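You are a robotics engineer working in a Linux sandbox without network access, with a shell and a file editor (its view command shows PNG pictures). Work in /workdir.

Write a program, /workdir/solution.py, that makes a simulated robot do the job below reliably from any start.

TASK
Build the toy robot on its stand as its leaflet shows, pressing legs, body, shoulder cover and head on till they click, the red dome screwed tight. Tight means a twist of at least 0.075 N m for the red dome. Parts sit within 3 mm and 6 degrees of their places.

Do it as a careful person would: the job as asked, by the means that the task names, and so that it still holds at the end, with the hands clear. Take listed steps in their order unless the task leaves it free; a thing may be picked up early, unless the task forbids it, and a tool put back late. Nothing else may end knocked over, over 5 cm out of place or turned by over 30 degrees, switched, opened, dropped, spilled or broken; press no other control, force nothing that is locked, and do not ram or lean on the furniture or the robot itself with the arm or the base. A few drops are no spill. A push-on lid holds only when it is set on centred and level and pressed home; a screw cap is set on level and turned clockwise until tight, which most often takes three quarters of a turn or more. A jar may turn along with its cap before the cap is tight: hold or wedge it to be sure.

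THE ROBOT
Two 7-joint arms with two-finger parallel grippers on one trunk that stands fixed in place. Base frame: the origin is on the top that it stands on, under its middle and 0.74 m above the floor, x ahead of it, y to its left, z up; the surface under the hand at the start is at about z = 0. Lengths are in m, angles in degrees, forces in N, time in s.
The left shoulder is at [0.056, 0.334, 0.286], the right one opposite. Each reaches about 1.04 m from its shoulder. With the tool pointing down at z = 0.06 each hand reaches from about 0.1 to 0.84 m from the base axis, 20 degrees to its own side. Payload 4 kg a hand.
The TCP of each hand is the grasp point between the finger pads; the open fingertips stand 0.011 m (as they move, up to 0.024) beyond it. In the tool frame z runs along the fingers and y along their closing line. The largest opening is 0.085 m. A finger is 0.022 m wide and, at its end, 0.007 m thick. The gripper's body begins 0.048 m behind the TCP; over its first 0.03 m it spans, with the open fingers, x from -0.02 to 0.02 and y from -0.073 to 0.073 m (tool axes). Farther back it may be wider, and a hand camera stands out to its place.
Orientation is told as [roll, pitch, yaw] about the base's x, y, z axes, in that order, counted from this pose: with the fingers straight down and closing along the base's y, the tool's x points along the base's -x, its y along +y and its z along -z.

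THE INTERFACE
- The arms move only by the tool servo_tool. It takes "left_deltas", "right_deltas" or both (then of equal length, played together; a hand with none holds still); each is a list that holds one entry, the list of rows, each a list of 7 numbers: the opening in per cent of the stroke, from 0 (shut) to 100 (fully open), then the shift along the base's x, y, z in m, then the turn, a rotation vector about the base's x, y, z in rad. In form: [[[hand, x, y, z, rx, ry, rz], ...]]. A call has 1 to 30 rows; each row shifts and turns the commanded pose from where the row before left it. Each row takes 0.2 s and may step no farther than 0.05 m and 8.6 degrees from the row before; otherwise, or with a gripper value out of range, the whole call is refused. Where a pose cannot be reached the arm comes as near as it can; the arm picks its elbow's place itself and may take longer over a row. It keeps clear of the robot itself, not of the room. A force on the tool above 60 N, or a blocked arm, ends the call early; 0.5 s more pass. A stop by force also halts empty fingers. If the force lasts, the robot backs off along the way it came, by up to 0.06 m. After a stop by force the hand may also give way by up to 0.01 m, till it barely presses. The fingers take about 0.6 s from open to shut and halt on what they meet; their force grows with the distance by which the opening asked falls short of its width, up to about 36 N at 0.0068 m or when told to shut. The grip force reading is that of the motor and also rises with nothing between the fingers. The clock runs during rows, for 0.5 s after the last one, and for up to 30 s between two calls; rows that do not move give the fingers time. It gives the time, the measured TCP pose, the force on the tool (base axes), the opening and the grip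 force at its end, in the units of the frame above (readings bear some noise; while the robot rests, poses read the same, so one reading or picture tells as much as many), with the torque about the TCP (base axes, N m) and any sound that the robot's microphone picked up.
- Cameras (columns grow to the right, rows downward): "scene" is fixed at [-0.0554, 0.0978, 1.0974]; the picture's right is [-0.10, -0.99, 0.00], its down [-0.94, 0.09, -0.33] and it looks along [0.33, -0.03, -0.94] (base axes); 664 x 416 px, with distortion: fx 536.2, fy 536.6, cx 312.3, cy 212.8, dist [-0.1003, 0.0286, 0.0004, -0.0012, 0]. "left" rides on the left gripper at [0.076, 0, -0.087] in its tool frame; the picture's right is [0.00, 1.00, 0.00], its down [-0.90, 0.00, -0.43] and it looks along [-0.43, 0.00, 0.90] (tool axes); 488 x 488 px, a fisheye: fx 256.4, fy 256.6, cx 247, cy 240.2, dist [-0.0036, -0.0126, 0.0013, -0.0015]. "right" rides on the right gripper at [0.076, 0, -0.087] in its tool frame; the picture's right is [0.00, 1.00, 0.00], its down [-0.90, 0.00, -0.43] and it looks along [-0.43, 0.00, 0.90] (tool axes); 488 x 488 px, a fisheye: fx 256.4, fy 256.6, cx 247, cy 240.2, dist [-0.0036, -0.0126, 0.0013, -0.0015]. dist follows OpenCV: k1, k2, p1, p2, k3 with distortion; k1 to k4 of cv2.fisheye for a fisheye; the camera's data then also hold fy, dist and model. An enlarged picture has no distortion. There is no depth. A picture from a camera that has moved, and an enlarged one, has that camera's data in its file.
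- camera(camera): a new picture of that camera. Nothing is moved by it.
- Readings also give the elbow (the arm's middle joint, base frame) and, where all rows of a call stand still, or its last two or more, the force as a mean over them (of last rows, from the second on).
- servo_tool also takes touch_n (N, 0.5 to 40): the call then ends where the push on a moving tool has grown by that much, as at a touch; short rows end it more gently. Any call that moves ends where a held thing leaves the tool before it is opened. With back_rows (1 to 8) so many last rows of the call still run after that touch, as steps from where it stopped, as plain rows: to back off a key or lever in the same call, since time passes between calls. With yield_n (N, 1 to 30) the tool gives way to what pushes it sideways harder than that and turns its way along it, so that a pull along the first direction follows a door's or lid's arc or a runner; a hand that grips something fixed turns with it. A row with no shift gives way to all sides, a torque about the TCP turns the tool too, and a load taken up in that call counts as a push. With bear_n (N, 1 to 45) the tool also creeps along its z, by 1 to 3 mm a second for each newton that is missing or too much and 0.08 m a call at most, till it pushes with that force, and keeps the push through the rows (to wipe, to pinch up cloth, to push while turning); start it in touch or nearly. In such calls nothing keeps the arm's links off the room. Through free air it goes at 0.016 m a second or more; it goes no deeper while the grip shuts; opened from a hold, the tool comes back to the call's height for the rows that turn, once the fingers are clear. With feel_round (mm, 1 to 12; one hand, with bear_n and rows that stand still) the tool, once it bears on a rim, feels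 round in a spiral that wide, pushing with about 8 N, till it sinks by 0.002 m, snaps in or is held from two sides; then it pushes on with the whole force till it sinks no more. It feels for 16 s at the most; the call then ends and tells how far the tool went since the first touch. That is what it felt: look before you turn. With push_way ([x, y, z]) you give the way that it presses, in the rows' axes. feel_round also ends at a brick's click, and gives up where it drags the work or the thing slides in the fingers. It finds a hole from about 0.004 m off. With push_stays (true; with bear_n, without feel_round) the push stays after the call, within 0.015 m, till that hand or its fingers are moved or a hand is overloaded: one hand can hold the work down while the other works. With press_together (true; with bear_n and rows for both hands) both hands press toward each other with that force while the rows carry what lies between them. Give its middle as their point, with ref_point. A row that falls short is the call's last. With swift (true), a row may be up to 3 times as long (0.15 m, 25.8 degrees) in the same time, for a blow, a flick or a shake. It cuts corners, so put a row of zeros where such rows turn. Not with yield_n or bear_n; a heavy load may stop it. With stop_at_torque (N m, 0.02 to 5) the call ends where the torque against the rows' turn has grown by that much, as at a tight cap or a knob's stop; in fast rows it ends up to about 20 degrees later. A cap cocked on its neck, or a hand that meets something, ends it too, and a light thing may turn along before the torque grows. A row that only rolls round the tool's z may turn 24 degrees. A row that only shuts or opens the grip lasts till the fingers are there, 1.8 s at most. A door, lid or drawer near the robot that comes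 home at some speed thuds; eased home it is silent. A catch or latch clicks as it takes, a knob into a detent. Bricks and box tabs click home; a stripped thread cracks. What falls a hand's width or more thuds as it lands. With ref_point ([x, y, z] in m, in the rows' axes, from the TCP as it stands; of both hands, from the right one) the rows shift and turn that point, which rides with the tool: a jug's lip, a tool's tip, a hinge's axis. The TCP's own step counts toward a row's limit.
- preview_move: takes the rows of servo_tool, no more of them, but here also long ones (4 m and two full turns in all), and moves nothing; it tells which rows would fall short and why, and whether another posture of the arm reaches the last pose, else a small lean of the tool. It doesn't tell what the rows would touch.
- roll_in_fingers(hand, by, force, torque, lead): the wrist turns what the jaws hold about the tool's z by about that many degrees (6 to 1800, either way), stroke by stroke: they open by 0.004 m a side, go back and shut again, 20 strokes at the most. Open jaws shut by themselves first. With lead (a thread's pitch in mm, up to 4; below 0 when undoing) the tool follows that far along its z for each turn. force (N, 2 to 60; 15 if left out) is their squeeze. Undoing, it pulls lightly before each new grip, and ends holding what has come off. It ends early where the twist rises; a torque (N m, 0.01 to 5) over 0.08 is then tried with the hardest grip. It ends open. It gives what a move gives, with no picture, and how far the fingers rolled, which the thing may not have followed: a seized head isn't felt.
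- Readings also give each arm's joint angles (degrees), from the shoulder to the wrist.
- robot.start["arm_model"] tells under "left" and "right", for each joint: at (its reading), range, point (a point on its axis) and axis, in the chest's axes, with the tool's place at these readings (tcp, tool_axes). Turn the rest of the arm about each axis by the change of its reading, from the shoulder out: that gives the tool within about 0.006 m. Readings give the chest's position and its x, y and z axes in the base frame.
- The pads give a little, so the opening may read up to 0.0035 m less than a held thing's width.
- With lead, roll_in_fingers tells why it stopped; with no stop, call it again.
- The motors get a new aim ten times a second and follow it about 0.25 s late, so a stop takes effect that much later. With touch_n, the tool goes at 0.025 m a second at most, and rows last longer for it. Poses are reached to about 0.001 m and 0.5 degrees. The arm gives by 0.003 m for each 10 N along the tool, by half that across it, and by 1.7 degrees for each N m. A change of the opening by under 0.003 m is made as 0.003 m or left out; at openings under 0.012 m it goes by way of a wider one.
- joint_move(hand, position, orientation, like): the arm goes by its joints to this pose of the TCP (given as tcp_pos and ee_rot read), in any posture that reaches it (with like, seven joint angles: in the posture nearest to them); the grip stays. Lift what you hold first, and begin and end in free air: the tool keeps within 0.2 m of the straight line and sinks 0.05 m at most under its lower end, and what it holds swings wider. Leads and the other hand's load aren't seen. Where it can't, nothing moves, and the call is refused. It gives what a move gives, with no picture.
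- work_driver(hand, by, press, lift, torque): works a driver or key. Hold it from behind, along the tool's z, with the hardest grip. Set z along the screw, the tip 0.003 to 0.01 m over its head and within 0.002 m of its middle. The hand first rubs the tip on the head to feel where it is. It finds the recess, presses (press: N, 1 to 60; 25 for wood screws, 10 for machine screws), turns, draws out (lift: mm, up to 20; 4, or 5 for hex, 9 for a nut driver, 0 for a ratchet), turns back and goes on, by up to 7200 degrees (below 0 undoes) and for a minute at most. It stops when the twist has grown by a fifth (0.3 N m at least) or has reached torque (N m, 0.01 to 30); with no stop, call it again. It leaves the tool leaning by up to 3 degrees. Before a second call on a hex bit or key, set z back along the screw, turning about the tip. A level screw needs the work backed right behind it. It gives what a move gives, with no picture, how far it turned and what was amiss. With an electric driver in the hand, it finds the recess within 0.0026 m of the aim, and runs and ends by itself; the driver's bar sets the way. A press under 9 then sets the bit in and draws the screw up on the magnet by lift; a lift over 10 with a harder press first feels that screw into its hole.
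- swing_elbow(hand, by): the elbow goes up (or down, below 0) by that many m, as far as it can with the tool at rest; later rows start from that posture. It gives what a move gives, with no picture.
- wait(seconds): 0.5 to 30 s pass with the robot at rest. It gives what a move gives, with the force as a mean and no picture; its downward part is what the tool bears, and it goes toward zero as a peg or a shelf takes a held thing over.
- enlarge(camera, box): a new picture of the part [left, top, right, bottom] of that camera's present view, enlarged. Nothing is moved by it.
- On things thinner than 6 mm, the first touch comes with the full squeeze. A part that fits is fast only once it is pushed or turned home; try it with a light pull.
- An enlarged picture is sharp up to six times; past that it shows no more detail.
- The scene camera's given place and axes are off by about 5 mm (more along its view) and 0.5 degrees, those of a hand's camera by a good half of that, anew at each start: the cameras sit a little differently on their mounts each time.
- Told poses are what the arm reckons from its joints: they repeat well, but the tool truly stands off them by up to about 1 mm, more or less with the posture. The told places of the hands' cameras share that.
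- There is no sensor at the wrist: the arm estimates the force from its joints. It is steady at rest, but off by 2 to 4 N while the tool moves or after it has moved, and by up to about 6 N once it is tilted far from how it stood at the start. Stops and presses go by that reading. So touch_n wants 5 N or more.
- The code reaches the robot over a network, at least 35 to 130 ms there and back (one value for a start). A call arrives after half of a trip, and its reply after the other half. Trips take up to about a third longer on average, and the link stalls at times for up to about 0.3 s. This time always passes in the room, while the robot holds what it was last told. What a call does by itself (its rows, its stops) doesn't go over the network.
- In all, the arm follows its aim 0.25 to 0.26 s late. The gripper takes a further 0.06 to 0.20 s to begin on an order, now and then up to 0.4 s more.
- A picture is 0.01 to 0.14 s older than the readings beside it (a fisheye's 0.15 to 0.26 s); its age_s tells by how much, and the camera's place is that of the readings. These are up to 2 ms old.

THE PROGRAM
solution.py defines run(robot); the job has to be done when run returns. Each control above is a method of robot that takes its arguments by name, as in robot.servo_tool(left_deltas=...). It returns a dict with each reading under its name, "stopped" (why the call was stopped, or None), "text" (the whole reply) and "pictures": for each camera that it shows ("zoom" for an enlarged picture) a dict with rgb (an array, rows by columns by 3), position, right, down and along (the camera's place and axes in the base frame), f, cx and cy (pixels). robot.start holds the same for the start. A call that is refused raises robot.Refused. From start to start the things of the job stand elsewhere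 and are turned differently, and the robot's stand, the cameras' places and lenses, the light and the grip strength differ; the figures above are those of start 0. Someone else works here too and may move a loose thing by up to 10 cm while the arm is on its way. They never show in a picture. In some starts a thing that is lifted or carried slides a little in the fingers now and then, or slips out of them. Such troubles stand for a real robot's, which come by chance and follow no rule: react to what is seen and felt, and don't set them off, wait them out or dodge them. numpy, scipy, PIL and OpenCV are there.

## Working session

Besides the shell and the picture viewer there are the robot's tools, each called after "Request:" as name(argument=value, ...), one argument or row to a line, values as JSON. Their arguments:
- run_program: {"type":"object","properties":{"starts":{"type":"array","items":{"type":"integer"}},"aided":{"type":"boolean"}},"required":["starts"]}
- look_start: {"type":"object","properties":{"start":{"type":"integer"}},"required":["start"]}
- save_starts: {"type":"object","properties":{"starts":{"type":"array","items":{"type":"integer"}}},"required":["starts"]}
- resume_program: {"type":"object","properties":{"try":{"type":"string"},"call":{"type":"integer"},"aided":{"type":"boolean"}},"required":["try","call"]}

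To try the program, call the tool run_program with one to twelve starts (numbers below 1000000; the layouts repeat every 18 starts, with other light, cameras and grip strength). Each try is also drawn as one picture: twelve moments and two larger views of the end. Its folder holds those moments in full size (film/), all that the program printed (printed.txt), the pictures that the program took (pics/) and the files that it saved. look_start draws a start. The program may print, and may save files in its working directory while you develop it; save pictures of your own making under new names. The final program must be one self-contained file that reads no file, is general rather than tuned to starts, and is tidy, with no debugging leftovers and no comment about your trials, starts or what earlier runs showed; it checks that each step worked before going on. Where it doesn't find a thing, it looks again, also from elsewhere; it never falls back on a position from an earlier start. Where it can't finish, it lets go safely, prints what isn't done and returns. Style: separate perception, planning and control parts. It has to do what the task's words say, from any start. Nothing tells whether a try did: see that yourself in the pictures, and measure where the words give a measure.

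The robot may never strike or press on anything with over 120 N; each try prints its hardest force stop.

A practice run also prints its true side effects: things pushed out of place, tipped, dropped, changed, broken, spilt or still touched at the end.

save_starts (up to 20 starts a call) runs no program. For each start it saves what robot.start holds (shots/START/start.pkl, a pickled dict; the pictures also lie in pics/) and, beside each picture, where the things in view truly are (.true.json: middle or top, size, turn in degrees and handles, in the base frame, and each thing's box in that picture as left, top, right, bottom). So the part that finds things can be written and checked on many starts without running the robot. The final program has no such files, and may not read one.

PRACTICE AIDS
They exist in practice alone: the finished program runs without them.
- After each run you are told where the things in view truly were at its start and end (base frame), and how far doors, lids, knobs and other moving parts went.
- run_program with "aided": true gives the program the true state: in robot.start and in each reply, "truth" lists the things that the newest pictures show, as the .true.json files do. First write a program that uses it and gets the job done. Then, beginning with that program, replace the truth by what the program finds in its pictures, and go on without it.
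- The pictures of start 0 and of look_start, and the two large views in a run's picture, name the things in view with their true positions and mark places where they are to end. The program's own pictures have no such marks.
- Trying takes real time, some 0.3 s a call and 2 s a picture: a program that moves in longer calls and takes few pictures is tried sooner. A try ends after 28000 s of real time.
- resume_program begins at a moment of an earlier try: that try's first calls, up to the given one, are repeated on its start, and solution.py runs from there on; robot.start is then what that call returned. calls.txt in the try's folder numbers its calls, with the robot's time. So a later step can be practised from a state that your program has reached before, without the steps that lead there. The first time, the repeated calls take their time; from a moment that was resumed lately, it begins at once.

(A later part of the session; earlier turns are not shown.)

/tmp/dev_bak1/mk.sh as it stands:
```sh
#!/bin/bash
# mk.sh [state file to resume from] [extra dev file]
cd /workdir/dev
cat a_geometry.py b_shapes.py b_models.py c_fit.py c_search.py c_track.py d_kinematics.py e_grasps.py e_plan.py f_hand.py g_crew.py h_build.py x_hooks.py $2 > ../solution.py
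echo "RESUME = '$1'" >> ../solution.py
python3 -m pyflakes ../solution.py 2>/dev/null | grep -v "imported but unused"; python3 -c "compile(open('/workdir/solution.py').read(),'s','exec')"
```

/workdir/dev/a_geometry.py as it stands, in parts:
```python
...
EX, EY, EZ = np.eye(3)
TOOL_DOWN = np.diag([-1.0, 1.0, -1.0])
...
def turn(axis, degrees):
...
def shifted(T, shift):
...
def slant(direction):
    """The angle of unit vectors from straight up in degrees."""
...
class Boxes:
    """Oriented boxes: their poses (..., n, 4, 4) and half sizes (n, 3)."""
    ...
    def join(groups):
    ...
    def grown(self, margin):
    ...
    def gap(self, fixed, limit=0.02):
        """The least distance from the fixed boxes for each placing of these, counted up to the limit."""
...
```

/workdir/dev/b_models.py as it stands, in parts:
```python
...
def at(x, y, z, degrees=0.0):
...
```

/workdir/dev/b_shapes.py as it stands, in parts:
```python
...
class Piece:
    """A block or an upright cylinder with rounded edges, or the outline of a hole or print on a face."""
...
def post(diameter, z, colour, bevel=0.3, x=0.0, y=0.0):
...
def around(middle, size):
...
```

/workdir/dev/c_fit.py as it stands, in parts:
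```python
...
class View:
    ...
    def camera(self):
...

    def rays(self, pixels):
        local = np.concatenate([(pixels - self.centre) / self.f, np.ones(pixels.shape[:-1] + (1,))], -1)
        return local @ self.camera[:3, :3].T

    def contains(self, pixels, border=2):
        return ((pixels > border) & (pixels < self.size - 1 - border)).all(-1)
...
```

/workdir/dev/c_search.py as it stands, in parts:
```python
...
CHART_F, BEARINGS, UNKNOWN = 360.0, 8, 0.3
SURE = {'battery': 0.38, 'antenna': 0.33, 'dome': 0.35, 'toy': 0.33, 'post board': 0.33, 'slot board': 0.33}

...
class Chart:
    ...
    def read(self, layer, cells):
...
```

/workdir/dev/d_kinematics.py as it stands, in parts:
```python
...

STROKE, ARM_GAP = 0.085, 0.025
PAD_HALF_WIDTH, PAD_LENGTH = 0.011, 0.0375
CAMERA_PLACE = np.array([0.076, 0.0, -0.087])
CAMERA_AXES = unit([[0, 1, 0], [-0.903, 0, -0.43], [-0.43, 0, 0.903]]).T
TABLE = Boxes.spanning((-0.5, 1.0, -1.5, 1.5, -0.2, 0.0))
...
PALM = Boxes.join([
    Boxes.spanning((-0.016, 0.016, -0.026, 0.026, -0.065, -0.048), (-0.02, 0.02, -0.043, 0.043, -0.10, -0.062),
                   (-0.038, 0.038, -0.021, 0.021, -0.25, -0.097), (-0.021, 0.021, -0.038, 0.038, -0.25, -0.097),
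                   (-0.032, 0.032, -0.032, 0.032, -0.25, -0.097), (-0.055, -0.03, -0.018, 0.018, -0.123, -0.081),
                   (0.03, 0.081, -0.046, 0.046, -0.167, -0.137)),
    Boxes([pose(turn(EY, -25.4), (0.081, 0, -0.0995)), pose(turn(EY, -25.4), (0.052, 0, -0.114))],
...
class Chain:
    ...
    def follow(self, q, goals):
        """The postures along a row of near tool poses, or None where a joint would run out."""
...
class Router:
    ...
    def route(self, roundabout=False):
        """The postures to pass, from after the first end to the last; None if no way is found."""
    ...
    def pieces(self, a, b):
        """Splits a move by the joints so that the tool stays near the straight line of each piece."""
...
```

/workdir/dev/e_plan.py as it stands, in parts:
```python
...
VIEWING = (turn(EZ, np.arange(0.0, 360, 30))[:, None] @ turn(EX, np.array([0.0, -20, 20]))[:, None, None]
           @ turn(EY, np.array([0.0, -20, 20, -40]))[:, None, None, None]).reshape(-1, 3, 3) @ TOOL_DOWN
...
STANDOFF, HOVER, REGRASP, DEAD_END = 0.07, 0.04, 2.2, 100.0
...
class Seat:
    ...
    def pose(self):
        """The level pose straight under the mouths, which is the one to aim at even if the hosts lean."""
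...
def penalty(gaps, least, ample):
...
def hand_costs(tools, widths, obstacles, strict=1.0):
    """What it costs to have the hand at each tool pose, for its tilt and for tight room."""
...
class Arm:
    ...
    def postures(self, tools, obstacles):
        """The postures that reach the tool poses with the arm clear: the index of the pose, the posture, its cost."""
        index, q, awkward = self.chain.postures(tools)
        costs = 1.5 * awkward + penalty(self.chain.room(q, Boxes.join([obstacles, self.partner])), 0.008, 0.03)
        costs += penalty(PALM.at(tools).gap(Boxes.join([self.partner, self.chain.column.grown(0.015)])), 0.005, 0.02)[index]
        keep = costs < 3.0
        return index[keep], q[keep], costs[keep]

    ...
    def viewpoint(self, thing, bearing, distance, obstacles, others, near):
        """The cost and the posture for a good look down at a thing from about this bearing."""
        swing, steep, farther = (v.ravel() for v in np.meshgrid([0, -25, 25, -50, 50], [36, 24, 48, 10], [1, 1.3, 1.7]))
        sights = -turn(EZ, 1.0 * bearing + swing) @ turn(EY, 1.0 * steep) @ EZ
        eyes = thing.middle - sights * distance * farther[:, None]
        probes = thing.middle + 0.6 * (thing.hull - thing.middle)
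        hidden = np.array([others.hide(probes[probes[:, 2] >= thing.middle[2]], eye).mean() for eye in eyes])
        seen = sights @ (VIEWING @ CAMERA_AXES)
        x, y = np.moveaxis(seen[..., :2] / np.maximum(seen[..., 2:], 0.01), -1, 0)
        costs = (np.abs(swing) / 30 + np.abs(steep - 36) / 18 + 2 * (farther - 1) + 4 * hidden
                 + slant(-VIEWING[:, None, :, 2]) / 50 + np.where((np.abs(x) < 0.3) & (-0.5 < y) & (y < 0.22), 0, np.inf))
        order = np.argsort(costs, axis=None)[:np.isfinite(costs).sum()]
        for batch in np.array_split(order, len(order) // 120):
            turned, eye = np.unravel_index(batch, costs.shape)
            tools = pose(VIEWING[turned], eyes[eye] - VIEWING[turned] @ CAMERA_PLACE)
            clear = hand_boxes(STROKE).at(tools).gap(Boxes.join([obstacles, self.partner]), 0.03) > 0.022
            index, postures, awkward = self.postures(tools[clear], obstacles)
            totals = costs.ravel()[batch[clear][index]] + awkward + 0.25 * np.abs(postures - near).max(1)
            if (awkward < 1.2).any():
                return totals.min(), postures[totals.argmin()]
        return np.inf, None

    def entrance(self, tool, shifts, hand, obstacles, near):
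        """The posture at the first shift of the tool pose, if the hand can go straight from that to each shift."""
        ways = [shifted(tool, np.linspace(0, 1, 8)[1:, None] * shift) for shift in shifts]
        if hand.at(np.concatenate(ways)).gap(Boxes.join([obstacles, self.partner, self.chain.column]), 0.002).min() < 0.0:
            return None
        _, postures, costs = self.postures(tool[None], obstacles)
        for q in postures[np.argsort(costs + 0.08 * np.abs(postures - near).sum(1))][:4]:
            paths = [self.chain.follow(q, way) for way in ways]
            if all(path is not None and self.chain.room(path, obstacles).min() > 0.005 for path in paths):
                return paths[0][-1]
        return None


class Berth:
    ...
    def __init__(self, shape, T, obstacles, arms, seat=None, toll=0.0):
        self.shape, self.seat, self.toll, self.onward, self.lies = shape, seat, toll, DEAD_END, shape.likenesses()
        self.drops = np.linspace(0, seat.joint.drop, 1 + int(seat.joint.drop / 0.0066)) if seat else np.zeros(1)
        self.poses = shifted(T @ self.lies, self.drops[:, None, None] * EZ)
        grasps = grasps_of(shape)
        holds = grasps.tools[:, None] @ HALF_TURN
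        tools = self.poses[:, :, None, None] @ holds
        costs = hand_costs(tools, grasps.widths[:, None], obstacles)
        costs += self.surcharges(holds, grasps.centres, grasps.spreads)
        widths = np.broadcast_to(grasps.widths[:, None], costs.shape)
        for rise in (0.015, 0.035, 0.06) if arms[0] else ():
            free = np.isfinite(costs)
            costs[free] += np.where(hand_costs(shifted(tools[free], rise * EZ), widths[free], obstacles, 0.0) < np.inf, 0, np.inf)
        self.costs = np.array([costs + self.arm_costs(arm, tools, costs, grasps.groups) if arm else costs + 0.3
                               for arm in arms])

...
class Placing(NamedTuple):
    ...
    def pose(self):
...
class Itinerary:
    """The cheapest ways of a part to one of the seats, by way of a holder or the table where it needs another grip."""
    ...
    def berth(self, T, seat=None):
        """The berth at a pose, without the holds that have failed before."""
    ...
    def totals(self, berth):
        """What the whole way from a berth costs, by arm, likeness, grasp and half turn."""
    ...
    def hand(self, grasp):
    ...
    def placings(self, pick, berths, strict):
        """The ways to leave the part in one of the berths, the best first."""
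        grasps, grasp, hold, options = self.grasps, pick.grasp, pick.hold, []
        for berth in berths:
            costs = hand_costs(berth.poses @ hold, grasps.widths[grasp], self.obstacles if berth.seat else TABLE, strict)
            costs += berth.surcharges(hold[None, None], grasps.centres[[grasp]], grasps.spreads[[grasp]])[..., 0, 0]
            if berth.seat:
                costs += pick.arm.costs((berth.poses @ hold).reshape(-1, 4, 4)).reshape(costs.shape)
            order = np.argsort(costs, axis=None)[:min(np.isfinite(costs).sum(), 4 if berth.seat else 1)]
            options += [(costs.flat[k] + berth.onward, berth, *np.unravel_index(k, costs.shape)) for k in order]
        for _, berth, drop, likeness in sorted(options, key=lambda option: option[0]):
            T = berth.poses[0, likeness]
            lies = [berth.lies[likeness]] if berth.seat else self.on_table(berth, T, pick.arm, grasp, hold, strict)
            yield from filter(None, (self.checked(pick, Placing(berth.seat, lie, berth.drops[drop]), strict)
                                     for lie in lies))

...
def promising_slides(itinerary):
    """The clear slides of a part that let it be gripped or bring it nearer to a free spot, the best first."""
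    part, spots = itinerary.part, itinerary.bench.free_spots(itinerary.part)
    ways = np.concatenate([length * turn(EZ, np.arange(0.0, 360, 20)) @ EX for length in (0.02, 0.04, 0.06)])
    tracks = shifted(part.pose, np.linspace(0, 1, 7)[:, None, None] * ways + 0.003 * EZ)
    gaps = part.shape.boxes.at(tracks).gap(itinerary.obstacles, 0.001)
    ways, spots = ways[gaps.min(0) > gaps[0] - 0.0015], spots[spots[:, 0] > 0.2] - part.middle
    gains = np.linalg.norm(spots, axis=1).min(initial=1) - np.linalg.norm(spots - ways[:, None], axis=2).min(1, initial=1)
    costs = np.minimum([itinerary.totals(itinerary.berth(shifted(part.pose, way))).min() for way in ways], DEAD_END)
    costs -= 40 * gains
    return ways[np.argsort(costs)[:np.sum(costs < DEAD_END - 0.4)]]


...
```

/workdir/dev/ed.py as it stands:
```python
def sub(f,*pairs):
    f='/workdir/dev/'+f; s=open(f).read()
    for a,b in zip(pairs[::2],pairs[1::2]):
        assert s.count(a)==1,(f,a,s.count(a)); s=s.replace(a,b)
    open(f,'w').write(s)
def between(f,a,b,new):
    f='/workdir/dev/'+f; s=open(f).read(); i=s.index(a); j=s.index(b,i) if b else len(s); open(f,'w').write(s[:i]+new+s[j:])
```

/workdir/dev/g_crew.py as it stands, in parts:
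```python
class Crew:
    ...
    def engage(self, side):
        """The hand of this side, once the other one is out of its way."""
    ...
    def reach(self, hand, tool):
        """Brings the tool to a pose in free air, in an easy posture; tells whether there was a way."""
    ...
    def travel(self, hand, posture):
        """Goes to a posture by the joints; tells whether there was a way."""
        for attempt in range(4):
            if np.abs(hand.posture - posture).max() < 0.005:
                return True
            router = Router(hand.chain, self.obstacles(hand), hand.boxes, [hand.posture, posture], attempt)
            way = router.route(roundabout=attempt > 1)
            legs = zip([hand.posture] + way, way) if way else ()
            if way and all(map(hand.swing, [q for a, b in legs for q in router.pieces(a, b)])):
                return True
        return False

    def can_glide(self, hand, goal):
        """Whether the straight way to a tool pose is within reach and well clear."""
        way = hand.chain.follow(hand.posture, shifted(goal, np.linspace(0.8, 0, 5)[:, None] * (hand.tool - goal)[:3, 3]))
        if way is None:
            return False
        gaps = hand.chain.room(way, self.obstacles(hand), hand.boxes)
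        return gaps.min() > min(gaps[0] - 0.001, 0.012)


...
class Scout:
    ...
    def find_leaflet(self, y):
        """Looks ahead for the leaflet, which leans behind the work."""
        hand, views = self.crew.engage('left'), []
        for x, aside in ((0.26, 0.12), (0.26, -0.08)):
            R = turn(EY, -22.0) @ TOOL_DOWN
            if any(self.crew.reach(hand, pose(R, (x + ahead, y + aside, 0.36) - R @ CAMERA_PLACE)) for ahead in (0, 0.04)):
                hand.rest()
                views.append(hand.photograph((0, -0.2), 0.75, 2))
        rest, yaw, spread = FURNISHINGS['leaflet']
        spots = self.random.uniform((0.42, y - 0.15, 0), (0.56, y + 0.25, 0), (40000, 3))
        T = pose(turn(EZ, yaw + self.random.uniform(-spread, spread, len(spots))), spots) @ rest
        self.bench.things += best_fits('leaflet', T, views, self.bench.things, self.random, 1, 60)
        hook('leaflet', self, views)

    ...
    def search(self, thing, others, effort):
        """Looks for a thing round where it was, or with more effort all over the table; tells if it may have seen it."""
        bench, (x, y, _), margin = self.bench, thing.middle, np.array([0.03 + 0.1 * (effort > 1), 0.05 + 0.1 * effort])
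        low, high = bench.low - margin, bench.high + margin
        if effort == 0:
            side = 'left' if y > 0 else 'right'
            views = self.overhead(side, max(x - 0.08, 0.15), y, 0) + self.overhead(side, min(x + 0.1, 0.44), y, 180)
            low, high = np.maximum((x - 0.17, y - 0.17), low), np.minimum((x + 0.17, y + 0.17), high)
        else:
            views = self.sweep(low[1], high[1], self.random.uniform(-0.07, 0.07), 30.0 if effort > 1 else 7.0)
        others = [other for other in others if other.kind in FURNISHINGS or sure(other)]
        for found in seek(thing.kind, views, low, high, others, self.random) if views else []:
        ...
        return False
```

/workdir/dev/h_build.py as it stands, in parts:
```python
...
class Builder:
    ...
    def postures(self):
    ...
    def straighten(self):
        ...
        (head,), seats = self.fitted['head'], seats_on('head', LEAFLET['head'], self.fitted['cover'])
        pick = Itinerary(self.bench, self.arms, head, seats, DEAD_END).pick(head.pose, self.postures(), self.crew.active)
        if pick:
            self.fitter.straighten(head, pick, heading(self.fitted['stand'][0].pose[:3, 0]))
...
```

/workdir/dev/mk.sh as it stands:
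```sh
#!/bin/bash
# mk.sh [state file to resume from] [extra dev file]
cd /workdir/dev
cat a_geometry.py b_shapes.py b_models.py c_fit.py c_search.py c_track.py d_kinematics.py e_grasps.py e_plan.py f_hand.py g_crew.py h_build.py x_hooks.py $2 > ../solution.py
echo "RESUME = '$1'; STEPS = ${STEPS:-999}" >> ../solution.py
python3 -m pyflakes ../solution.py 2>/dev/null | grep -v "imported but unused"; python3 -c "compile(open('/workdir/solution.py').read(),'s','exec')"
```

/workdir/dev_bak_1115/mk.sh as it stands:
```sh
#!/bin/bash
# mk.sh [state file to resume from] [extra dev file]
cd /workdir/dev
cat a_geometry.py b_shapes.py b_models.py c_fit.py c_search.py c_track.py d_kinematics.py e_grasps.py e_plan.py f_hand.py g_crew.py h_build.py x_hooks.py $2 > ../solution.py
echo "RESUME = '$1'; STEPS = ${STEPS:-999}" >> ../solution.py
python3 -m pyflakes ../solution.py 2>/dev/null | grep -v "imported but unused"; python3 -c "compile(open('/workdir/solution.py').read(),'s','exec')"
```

```bash
cd /workdir/dev; grep -n "post(" b_models.py | head -30 | cut -c1-170; cat > /tmp/e2.py <<'EOF'
exec(open('ed.py').read())
sub('c_fit.py','''    def rays(self, pixels):
        local = np.concatenate([(pixels - self.centre) / self.f, np.ones(pixels.shape[:-1] + (1,))], -1)
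        return local @ self.camera[:3, :3].T

''','')
sub('d_kinematics.py',"""STROKE, ARM_GAP = 0.085, 0.025
PAD_HALF_WIDTH, PAD_LENGTH = 0.011, 0.0375
""","""STROKE, PAD_LENGTH, ARM_GAP = 0.085, 0.0375, 0.025
""")
sub('c_search.py',"'toy': 0.33","'toy': 0.27")
sub('e_plan.py',
"""        costs += penalty(PALM.at(tools).gap(Boxes.join([self.partner, self.chain.column.grown(0.015)])), 0.005, 0.02)[index]
""","""        body = Boxes.join([self.partner, self.chain.column.grown(0.015)])
        costs += penalty(PALM.at(tools).gap(body), 0.005, 0.02)[index]
""",
"""        costs = (np.abs(swing) / 30 + np.abs(steep - 36) / 18 + 2 * (farther - 1) + 4 * hidden
                 + slant(-VIEWING[:, None, :, 2]) / 50 + np.where((np.abs(x) < 0.3) & (-0.5 < y) & (y < 0.22), 0, np.inf))
""","""        framed = (np.abs(x) < 0.3) & (-0.5 < y) & (y < 0.22)
        costs = (np.abs(swing) / 30 + np.abs(steep - 36) / 18 + 2 * (farther - 1) + 4 * hidden
                 + slant(-VIEWING[:, None, :, 2]) / 50 + np.where(framed, 0, np.inf))
""",
"""        if hand.at(np.concatenate(ways)).gap(Boxes.join([obstacles, self.partner, self.chain.column]), 0.002).min() < 0.0:
""","""        everything = Boxes.join([obstacles, self.partner, self.chain.column])
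        if hand.at(np.concatenate(ways)).gap(everything, 0.002).min() < 0.0:
""",
"""            costs[free] += np.where(hand_costs(shifted(tools[free], rise * EZ), widths[free], obstacles, 0.0) < np.inf, 0, np.inf)
""","""            raised = hand_costs(shifted(tools[free], rise * EZ), widths[free], obstacles, 0.0)
            costs[free] += np.where(np.isfinite(raised), 0, np.inf)
""",
"""            costs = hand_costs(berth.poses @ hold, grasps.widths[grasp], self.obstacles if berth.seat else TABLE, strict)
""","""            obstacles = self.obstacles if berth.seat else TABLE
            costs = hand_costs(berth.poses @ hold, grasps.widths[grasp], obstacles, strict)
""",
"""    gains = np.linalg.norm(spots, axis=1).min(initial=1) - np.linalg.norm(spots - ways[:, None], axis=2).min(1, initial=1)
    costs = np.minimum([itinerary.totals(itinerary.berth(shifted(part.pose, way))).min() for way in ways], DEAD_END)
    costs -= 40 * gains
""","""    before, after = np.linalg.norm(spots, axis=1), np.linalg.norm(spots - ways[:, None], axis=2)
    costs = np.minimum([itinerary.totals(itinerary.berth(shifted(part.pose, way))).min() for way in ways], DEAD_END)
    costs -= 40 * (before.min(initial=1) - after.min(1, initial=1))
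""")
sub('g_crew.py',
"""        way = hand.chain.follow(hand.posture, shifted(goal, np.linspace(0.8, 0, 5)[:, None] * (hand.tool - goal)[:3, 3]))
""","""        tools = shifted(goal, np.linspace(0.8, 0, 5)[:, None] * (hand.tool - goal)[:3, 3])
        way = hand.chain.follow(hand.posture, tools)
""",
"""            way = router.route(roundabout=attempt > 1)
            legs = zip([hand.posture] + way, way) if way else ()
            if way and all(map(hand.swing, [q for a, b in legs for q in router.pieces(a, b)])):
                return True
""","""            way = router.route(roundabout=attempt > 1) or []
            stages = [q for a, b in zip([hand.posture] + way, way) for q in router.pieces(a, b)]
            if way and all(map(hand.swing, stages)):
                return True
""",
"""        hand, views = self.crew.engage('left'), []
        for x, aside in ((0.26, 0.12), (0.26, -0.08)):
            R = turn(EY, -22.0) @ TOOL_DOWN
            if any(self.crew.reach(hand, pose(R, (x + ahead, y + aside, 0.36) - R @ CAMERA_PLACE)) for ahead in (0, 0.04)):
""","""        hand, views, R = self.crew.engage('left'), [], turn(EY, -22.0) @ TOOL_DOWN
        for aside in (0.12, -0.08):
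            if any(self.crew.reach(hand, pose(R, (x, y + aside, 0.36) - R @ CAMERA_PLACE)) for x in (0.26, 0.3)):
""",
'''"""Looks for a thing round where it was, or with more effort all over the table; tells if it may have seen it."""''',
'''"""Looks for a thing round where it was, or with more effort all over the table; tells if it may be seen."""''')
sub('h_build.py',
"""        pick = Itinerary(self.bench, self.arms, head, seats, DEAD_END).pick(head.pose, self.postures(), self.crew.active)
""","""        itinerary = Itinerary(self.bench, self.arms, head, seats, DEAD_END)
        pick = itinerary.pick(head.pose, self.postures(), self.crew.active)
""")
EOF
python3 /tmp/e2.py; python3 final.py; grep -n "def route" -A22 d_kinematics.py
```

```text
15:    'leg': Shape(block(21, 21, (11, 51), GREY, 1.5), block(12, 12, (0, 11), GREY, 1.0), post(10, (51, 62), GREY, 0.8),
27:    'battery': Shape(post(14, (0, 36), GREEN), post(14, (36, 48.5), ANY), post(5.5, (48.5, 50), ANY), step=1.5,
38:    'collar': Shape(post(36, (0, 10), YELLOW, 0.2), mark(EZ, 21, 21, (10, 10), circular=True),
40:    'head': Shape(block(56, 42, (0, 40), GREY, 0.8), post(5, (40, 48.5), ANY, 0.8),
44:    'dome': Shape(post(22, (0, 12.5), RED, 0.5), post(20.6, (2, 24.4), RED, 10.0), step=1.5, turns=0),
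45:    'antenna': Shape(post(8, (12, 42), YELLOW), post(5, (0, 12), YELLOW), post(12, (42, 52), YELLOW, 3.5), step=1.5,
ONCE ['__getitem__', '_eye']
2883 lines
207:    def route(self, roundabout=False):
208-        """The postures to pass, from after the first end to the last; None if no way is found."""
209-        start, goal = self.ends
210-        if not roundabout and self.passable(start, goal):
211-            return [goal]
212-        firsts, lasts = [[]] + [[v] for v in self.raised(start)], [[]] + [[v] for v in self.raised(goal)]
213-        ways = sorted(([start] + a + b + [goal] for a in firsts for b in lasts if a or b), key=self.length)
214-        for way in [] if roundabout else ways:
215-            if all(self.passable(a, b) for a, b in zip(way[:3], way[1:])):
216-                return way[1:]
217-        return self.search([[start] + a for a in firsts], [[goal] + b for b in lasts], roundabout)
218-
219-    @staticmethod
220-    def length(way):
221-        return np.abs(np.diff(way, axis=0)).max(1).sum() + 0.3 * len(way)
222-
223-    def waypoints(self, count=150):
224-        """Easy postures with the tool high over the table and pointing nearly down."""
225-        places = self.chain.forward(self.ends)[2][:, :3, 3]
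226-        low, high = (0.15, places[:, 1].min() - 0.1, 0.2), (0.45, places[:, 1].max() + 0.1, 0.45)
227-        R = turn(EZ, self.random.uniform(0, 360, count)) @ rot(self.random.normal(size=(count, 3)) * 0.25) @ TOOL_DOWN
228-        _, q, awkward = self.chain.postures(pose(R, self.random.uniform(low, high, (count, 3))), 10.0)
229-        q = q[awkward < 0.6]
```

```bash
cd /workdir/dev; grep -n "post(" b_models.py | grep -v "^15:\|^27:\|^38:\|^40:\|^44:\|^45:"; grep -n "post\b" a_*.py b_*.py c_*.py | grep -v "post board" | cut -c1-140; ./mk.sh
```

```text
b_models.py:15:    'leg': Shape(block(21, 21, (11, 51), GREY, 1.5), block(12, 12, (0, 11), GREY, 1.0), post(10, (51, 62), GREY, 0.8),
b_models.py:27:    'battery': Shape(post(14, (0, 36), GREEN), post(14, (36, 48.5), ANY), post(5.5, (48.5, 50), ANY), step=1.5,
b_models.py:38:    'collar': Shape(post(36, (0, 10), YELLOW, 0.2), mark(EZ, 21, 21, (10, 10), circular=True),
b_models.py:40:    'head': Shape(block(56, 42, (0, 40), GREY, 0.8), post(5, (40, 48.5), ANY, 0.8),
b_models.py:44:    'dome': Shape(post(22, (0, 12.5), RED, 0.5), post(20.6, (2, 24.4), RED, 10.0), step=1.5, turns=0),
b_models.py:45:    'antenna': Shape(post(8, (12, 42), YELLOW), post(5, (0, 12), YELLOW), post(12, (42, 52), YELLOW, 3.5), step=1.5,
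b_shapes.py:86:def post(diameter, z, colour, bevel=0.3, x=0.0, y=0.0):
```

```bash
cd /workdir/dev; cat > /tmp/e3.py <<'EOF'
exec(open('ed.py').read())
sub('b_shapes.py','''def post(diameter, z, colour, bevel=0.3, x=0.0, y=0.0):
    return Piece((x - diameter / 2, x + diameter / 2), (y - diameter / 2, y + diameter / 2), z, colour, bevel, True)
''','''def post(diameter, z, colour, bevel=0.3):
    return Piece(around(0.0, diameter), around(0.0, diameter), z, colour, bevel, True)
''')
EOF
python3 /tmp/e3.py; sed -n 76,100p b_shapes.py; cat b_models.py; ./mk.sh; cd ..; python3 -c "
import solution" ; rm -f log.txt
```

```text
    def extents(self):
        diagonal = self.half[0] if self.circular else self.half[:2].sum() / np.sqrt(2) - 0.41 * self.bevel
        return np.r_[self.half, diagonal, diagonal]


def block(x, y, z, colour, bevel=0.5):
    return Piece(x, y, z, colour, bevel)


def post(diameter, z, colour, bevel=0.3):
    return Piece(around(0.0, diameter), around(0.0, diameter), z, colour, bevel, True)


def mark(face, x, y, z, colour=ANY, circular=False):
    return Piece(x, y, z, colour, 0.0, circular, face)


def around(middle, size):
    return middle - size / 2, middle + size / 2


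class Shape:
    """What a thing looks like and what room it takes; so many turns about z leave it alike, 0 if it is round."""



def holder(x, y, size, top, hole=None, circular=False):
    """A wooden holder on a board, with the hole in its top."""
    pieces = [block(around(x, size[0]), around(y, size[1]), (9, top), WOOD, 0.3)]
    return pieces + ([mark(EZ, around(x, hole[0]), around(y, hole[1]), (top, top), circular=circular)] if hole else [])


SIDES = (-1, 1)
SHAPES = {
    'stand': Shape(block(150, 110, (0, 18), DARK), *[mark(EZ, around(s * 25, 33.2), 57.2, (18, 18)) for s in SIDES],
                   mark(-EY, 80, (-55, -55), (3, 15), YELLOW), step=3.0),
    'foot': Shape(block(32, 56, (0, 9), RED, 0.8), block(32, (-8, 26), (9, 24), RED),
                  block(30, (-26, -9), (6, 15), RED, 2.5), mark(EZ, 13.2, around(8, 13.2), (24, 24))),
    'leg': Shape(block(21, 21, (11, 51), GREY, 1.5), block(12, 12, (0, 11), GREY, 1.0), post(10, (51, 62), GREY, 0.8),
                 *[block(22, 22, around(z, 2), DARK, 0.3) for z in (26, 31, 36)], turns=4),
    'hip': Shape(block(78, 34, (0, 18), RED, 0.8), block(30, 16, (18, 28), RED, 0.8),
                 *[mark(-EZ, around(s * 25, 11), 11, (0, 0), circular=True) for s in SIDES], turns=2),
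    'body': Shape(block(70, 50, (0, 62), BLUE, 0.3), block(12, (-17.6, -10.4), (62, 70), BLUE, 0.8),
                  *[block((s * 35, s * 53), 22, (30, 50), BLUE) for s in SIDES],
                  *[block((s * 22.5, s * 25.5), (-31, -25), (10, 38), BLUE, 0.3) for s in SIDES],
                  *[block((s * 18.5, s * 22.5), (-31, -29), (10, 38), BLUE, 0.3) for s in SIDES],
                  block(51, (-31, -25), (7, 10), BLUE, 0.3),
                  *[mark(EZ, around(s * 45.2, 8.8), 9.2, (50, 50)) for s in SIDES],
                  *[mark(EZ, around(s * 17.5, 15), around(7, 15), (62, 62), circular=True) for s in SIDES],
                  mark(-EZ, 31, 17, (0, 0)), step=2.5),
    'battery': Shape(post(14, (0, 36), GREEN), post(14, (36, 48.5), ANY), post(5.5, (48.5, 50), ANY), step=1.5,
                     turns=0),
    'panel': Shape(block(44, (-3, 0), (0, 50), YELLOW, 0.8), block(28, (-18, -3), (29, 49), DARK, 1.0),
                   *[mark(-EY, around(x, 8.2), (-3, -3), around(17, 8.2), ANY, True) for x in (-10.6, 0, 10.6)],
                   mark(-EY, 17.6, (-18, -18), around(38.7, 17.6), ANY, True)),
    'cover': Shape(block(70, 50, (0, 20), BLUE, 0.3), block(14, 14, (20, 42), GREY, 0.8),
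                   mark(-EY, 40, (-25, -25), (5, 15), YELLOW), step=2.5),
    'arm': Shape(block(16, 16, (18, 72), GREY, 1.5), block((-10, 24), 20, (72, 90), RED, 2.5),
                 block(around(17, 8), 8, (58, 72), RED, 0.8), block(12, 24, (13.5, 18), RED, 1.0),
                 *[block(12, (s * 7.5, s * 12), (0, 13.5), RED, 1.0) for s in SIDES],
                 *[block(17, 17, around(z, 1.6), DARK, 0.3) for z in (41, 46)]),
    'collar': Shape(post(36, (0, 10), YELLOW, 0.2), mark(EZ, 21, 21, (10, 10), circular=True),
                    mark(-EZ, 21, 21, (0, 0), circular=True), turns=0, reversible=True),
    'head': Shape(block(56, 42, (0, 40), GREY, 0.8), post(5, (40, 48.5), ANY, 0.8),
                  *[mark(EZ, around(s * 21.7, 6), 6, (40, 40), circular=True) for s in SIDES],
                  *[mark(-EY, around(s * 12, 12), (-21, -21), around(24.7, 12), YELLOW, True) for s in SIDES],
                  mark(-EY, 28, (-21, -21), (6.3, 13.4)), step=2.5),
    'dome': Shape(post(22, (0, 12.5), RED, 0.5), post(20.6, (2, 24.4), RED, 10.0), step=1.5, turns=0),
    'antenna': Shape(post(8, (12, 42), YELLOW), post(5, (0, 12), YELLOW), post(12, (42, 52), YELLOW, 3.5), step=1.5,
                     turns=0),
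    'board': Shape(block(230, 260, (0, 9), WOOD, 0.3), step=4.0, turns=2),
    'slot board': Shape(block(230, 260, (0, 9), WOOD, 0.3), *holder(-75, 70, (18, 60), 26.5, (3.8, 45.4)),
                        *[p for y in (-100, -40) for p in holder(10, y, (28, 28), 23, (13.2, 13.2))],
                        *[p for y in (55, 105) for p in holder(-5, y, (26, 26), 26, (15.2, 15.2), True)], step=4.0),
    'post board': Shape(block(230, 260, (0, 9), WOOD, 0.3), *holder(85, 70, (18, 18), 23), *holder(50, 0, (18, 18), 23),
                        *[p for x in (0, 80) for p in holder(x, -81.4, (21.6, 16), 89.4, (9, 9))], step=4.0),
    'leaflet': Shape(block(418, (0, 4), (0, 296), GREY, 0.3),
                     *[mark(-EY, around(x, 79), (0, 0), (6.3, 92)) for x in range(-160, 161, 80)], step=8.0),
}
# Things that stand level on the table: their pose when unturned, their usual turn and how far that may be off.
FURNISHINGS = {'board': (pose(), 0, 10), 'leaflet': (pose(turn(EX, -30.0), (0, 0, 0.007)), -90, 8),
               **dict.fromkeys(('post board', 'slot board', 'stand', 'toy'), (pose(), 0, 180))}
COUNTS = {'body': 1, 'cover': 1, 'hip': 1, 'foot': 2, 'panel': 1, 'collar': 1, 'antenna': 2, 'head': 1, 'arm': 2,
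          'dome': 1, 'battery': 2, 'leg': 2}


class Joint(NamedTuple):
    """Where parts of a kind sit on their host, how deep they enter it, how far they may slide home by themselves,
    which way they keep aside from the host on their way down, and which later part keeps them from coming off."""
    host: str
    places: list
    entry: float
    drop: float = 0.0
    clicks: bool = False
    screws: bool = False
    peg: tuple = (0.0, 0.0, 0.0)
    aside: tuple = (0.0, 0.0, 0.0)
    keeper: str = None

    @property
    def mouth(self):
        return self.peg + self.entry * EZ

    @property
    def fastens(self):
        return self.clicks or self.screws


def at(x, y, z, degrees=0.0):
    return pose(turn(EZ, degrees), MM * np.array([x, y, z]))


ARM_PEG = dict(peg=(17 * MM, 0.0, 58 * MM), aside=(-17 * MM, 0.0, 0.0))
LEAFLET = {
    'foot': Joint('stand', [at(s * 25, 0, 12) for s in SIDES], 6 * MM, keeper='leg'),
    'leg': Joint('foot', [at(0, 8, 13)], 11 * MM, clicks=True),
    'hip': Joint('leg', [at(0, 0, 51)], 11 * MM, keeper='body'),
    'body': Joint('hip', [at(0, 0, 18)], 10 * MM, clicks=True),
    'battery': Joint('body', [at(s * 17.5, 7, 26) for s in SIDES], 36 * MM, 7 * MM, keeper='cover'),
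    'panel': Joint('body', [at(0, -25.5, 10)], 28 * MM, 20 * MM, aside=(0.0, -12 * MM, 0.0), keeper='cover'),
    'cover': Joint('body', [at(0, 0, 62)], 8 * MM, clicks=True),
    'arm': Joint('body', [at(-62.2, 0, -22), at(62.2, 0, -22, 180.0)], 14 * MM, **ARM_PEG),
    'collar': Joint('cover', [at(0, 0, 20)], 22 * MM, 14 * MM, keeper='head'),
    'head': Joint('cover', [at(0, 0, 30)], 12 * MM, clicks=True),
    'dome': Joint('head', [at(0, 0, 40)], 8.5 * MM, screws=True),
    'antenna': Joint('head', [at(s * 21.7, 0, 28) for s in SIDES], 12 * MM),
}
HOLDERS = {
    'arm': Joint('post board', [at(x, -81.4 - s * 17, 17.4, s * 90.0) for x in (0, 80) for s in SIDES], 14 * MM,
                 **ARM_PEG),
    'panel': Joint('slot board', [at(-75 + s * 1.5, 70, 10, -s * 90.0) for s in SIDES], 16.5 * MM, 8 * MM),
}
SOCKETS = {'battery': {'slot board': [at(-5, 55, 9), at(-5, 105, 9)]},
           'antenna': {'post board': [at(85, 70, 11), at(50, 0, 11)]}}
```

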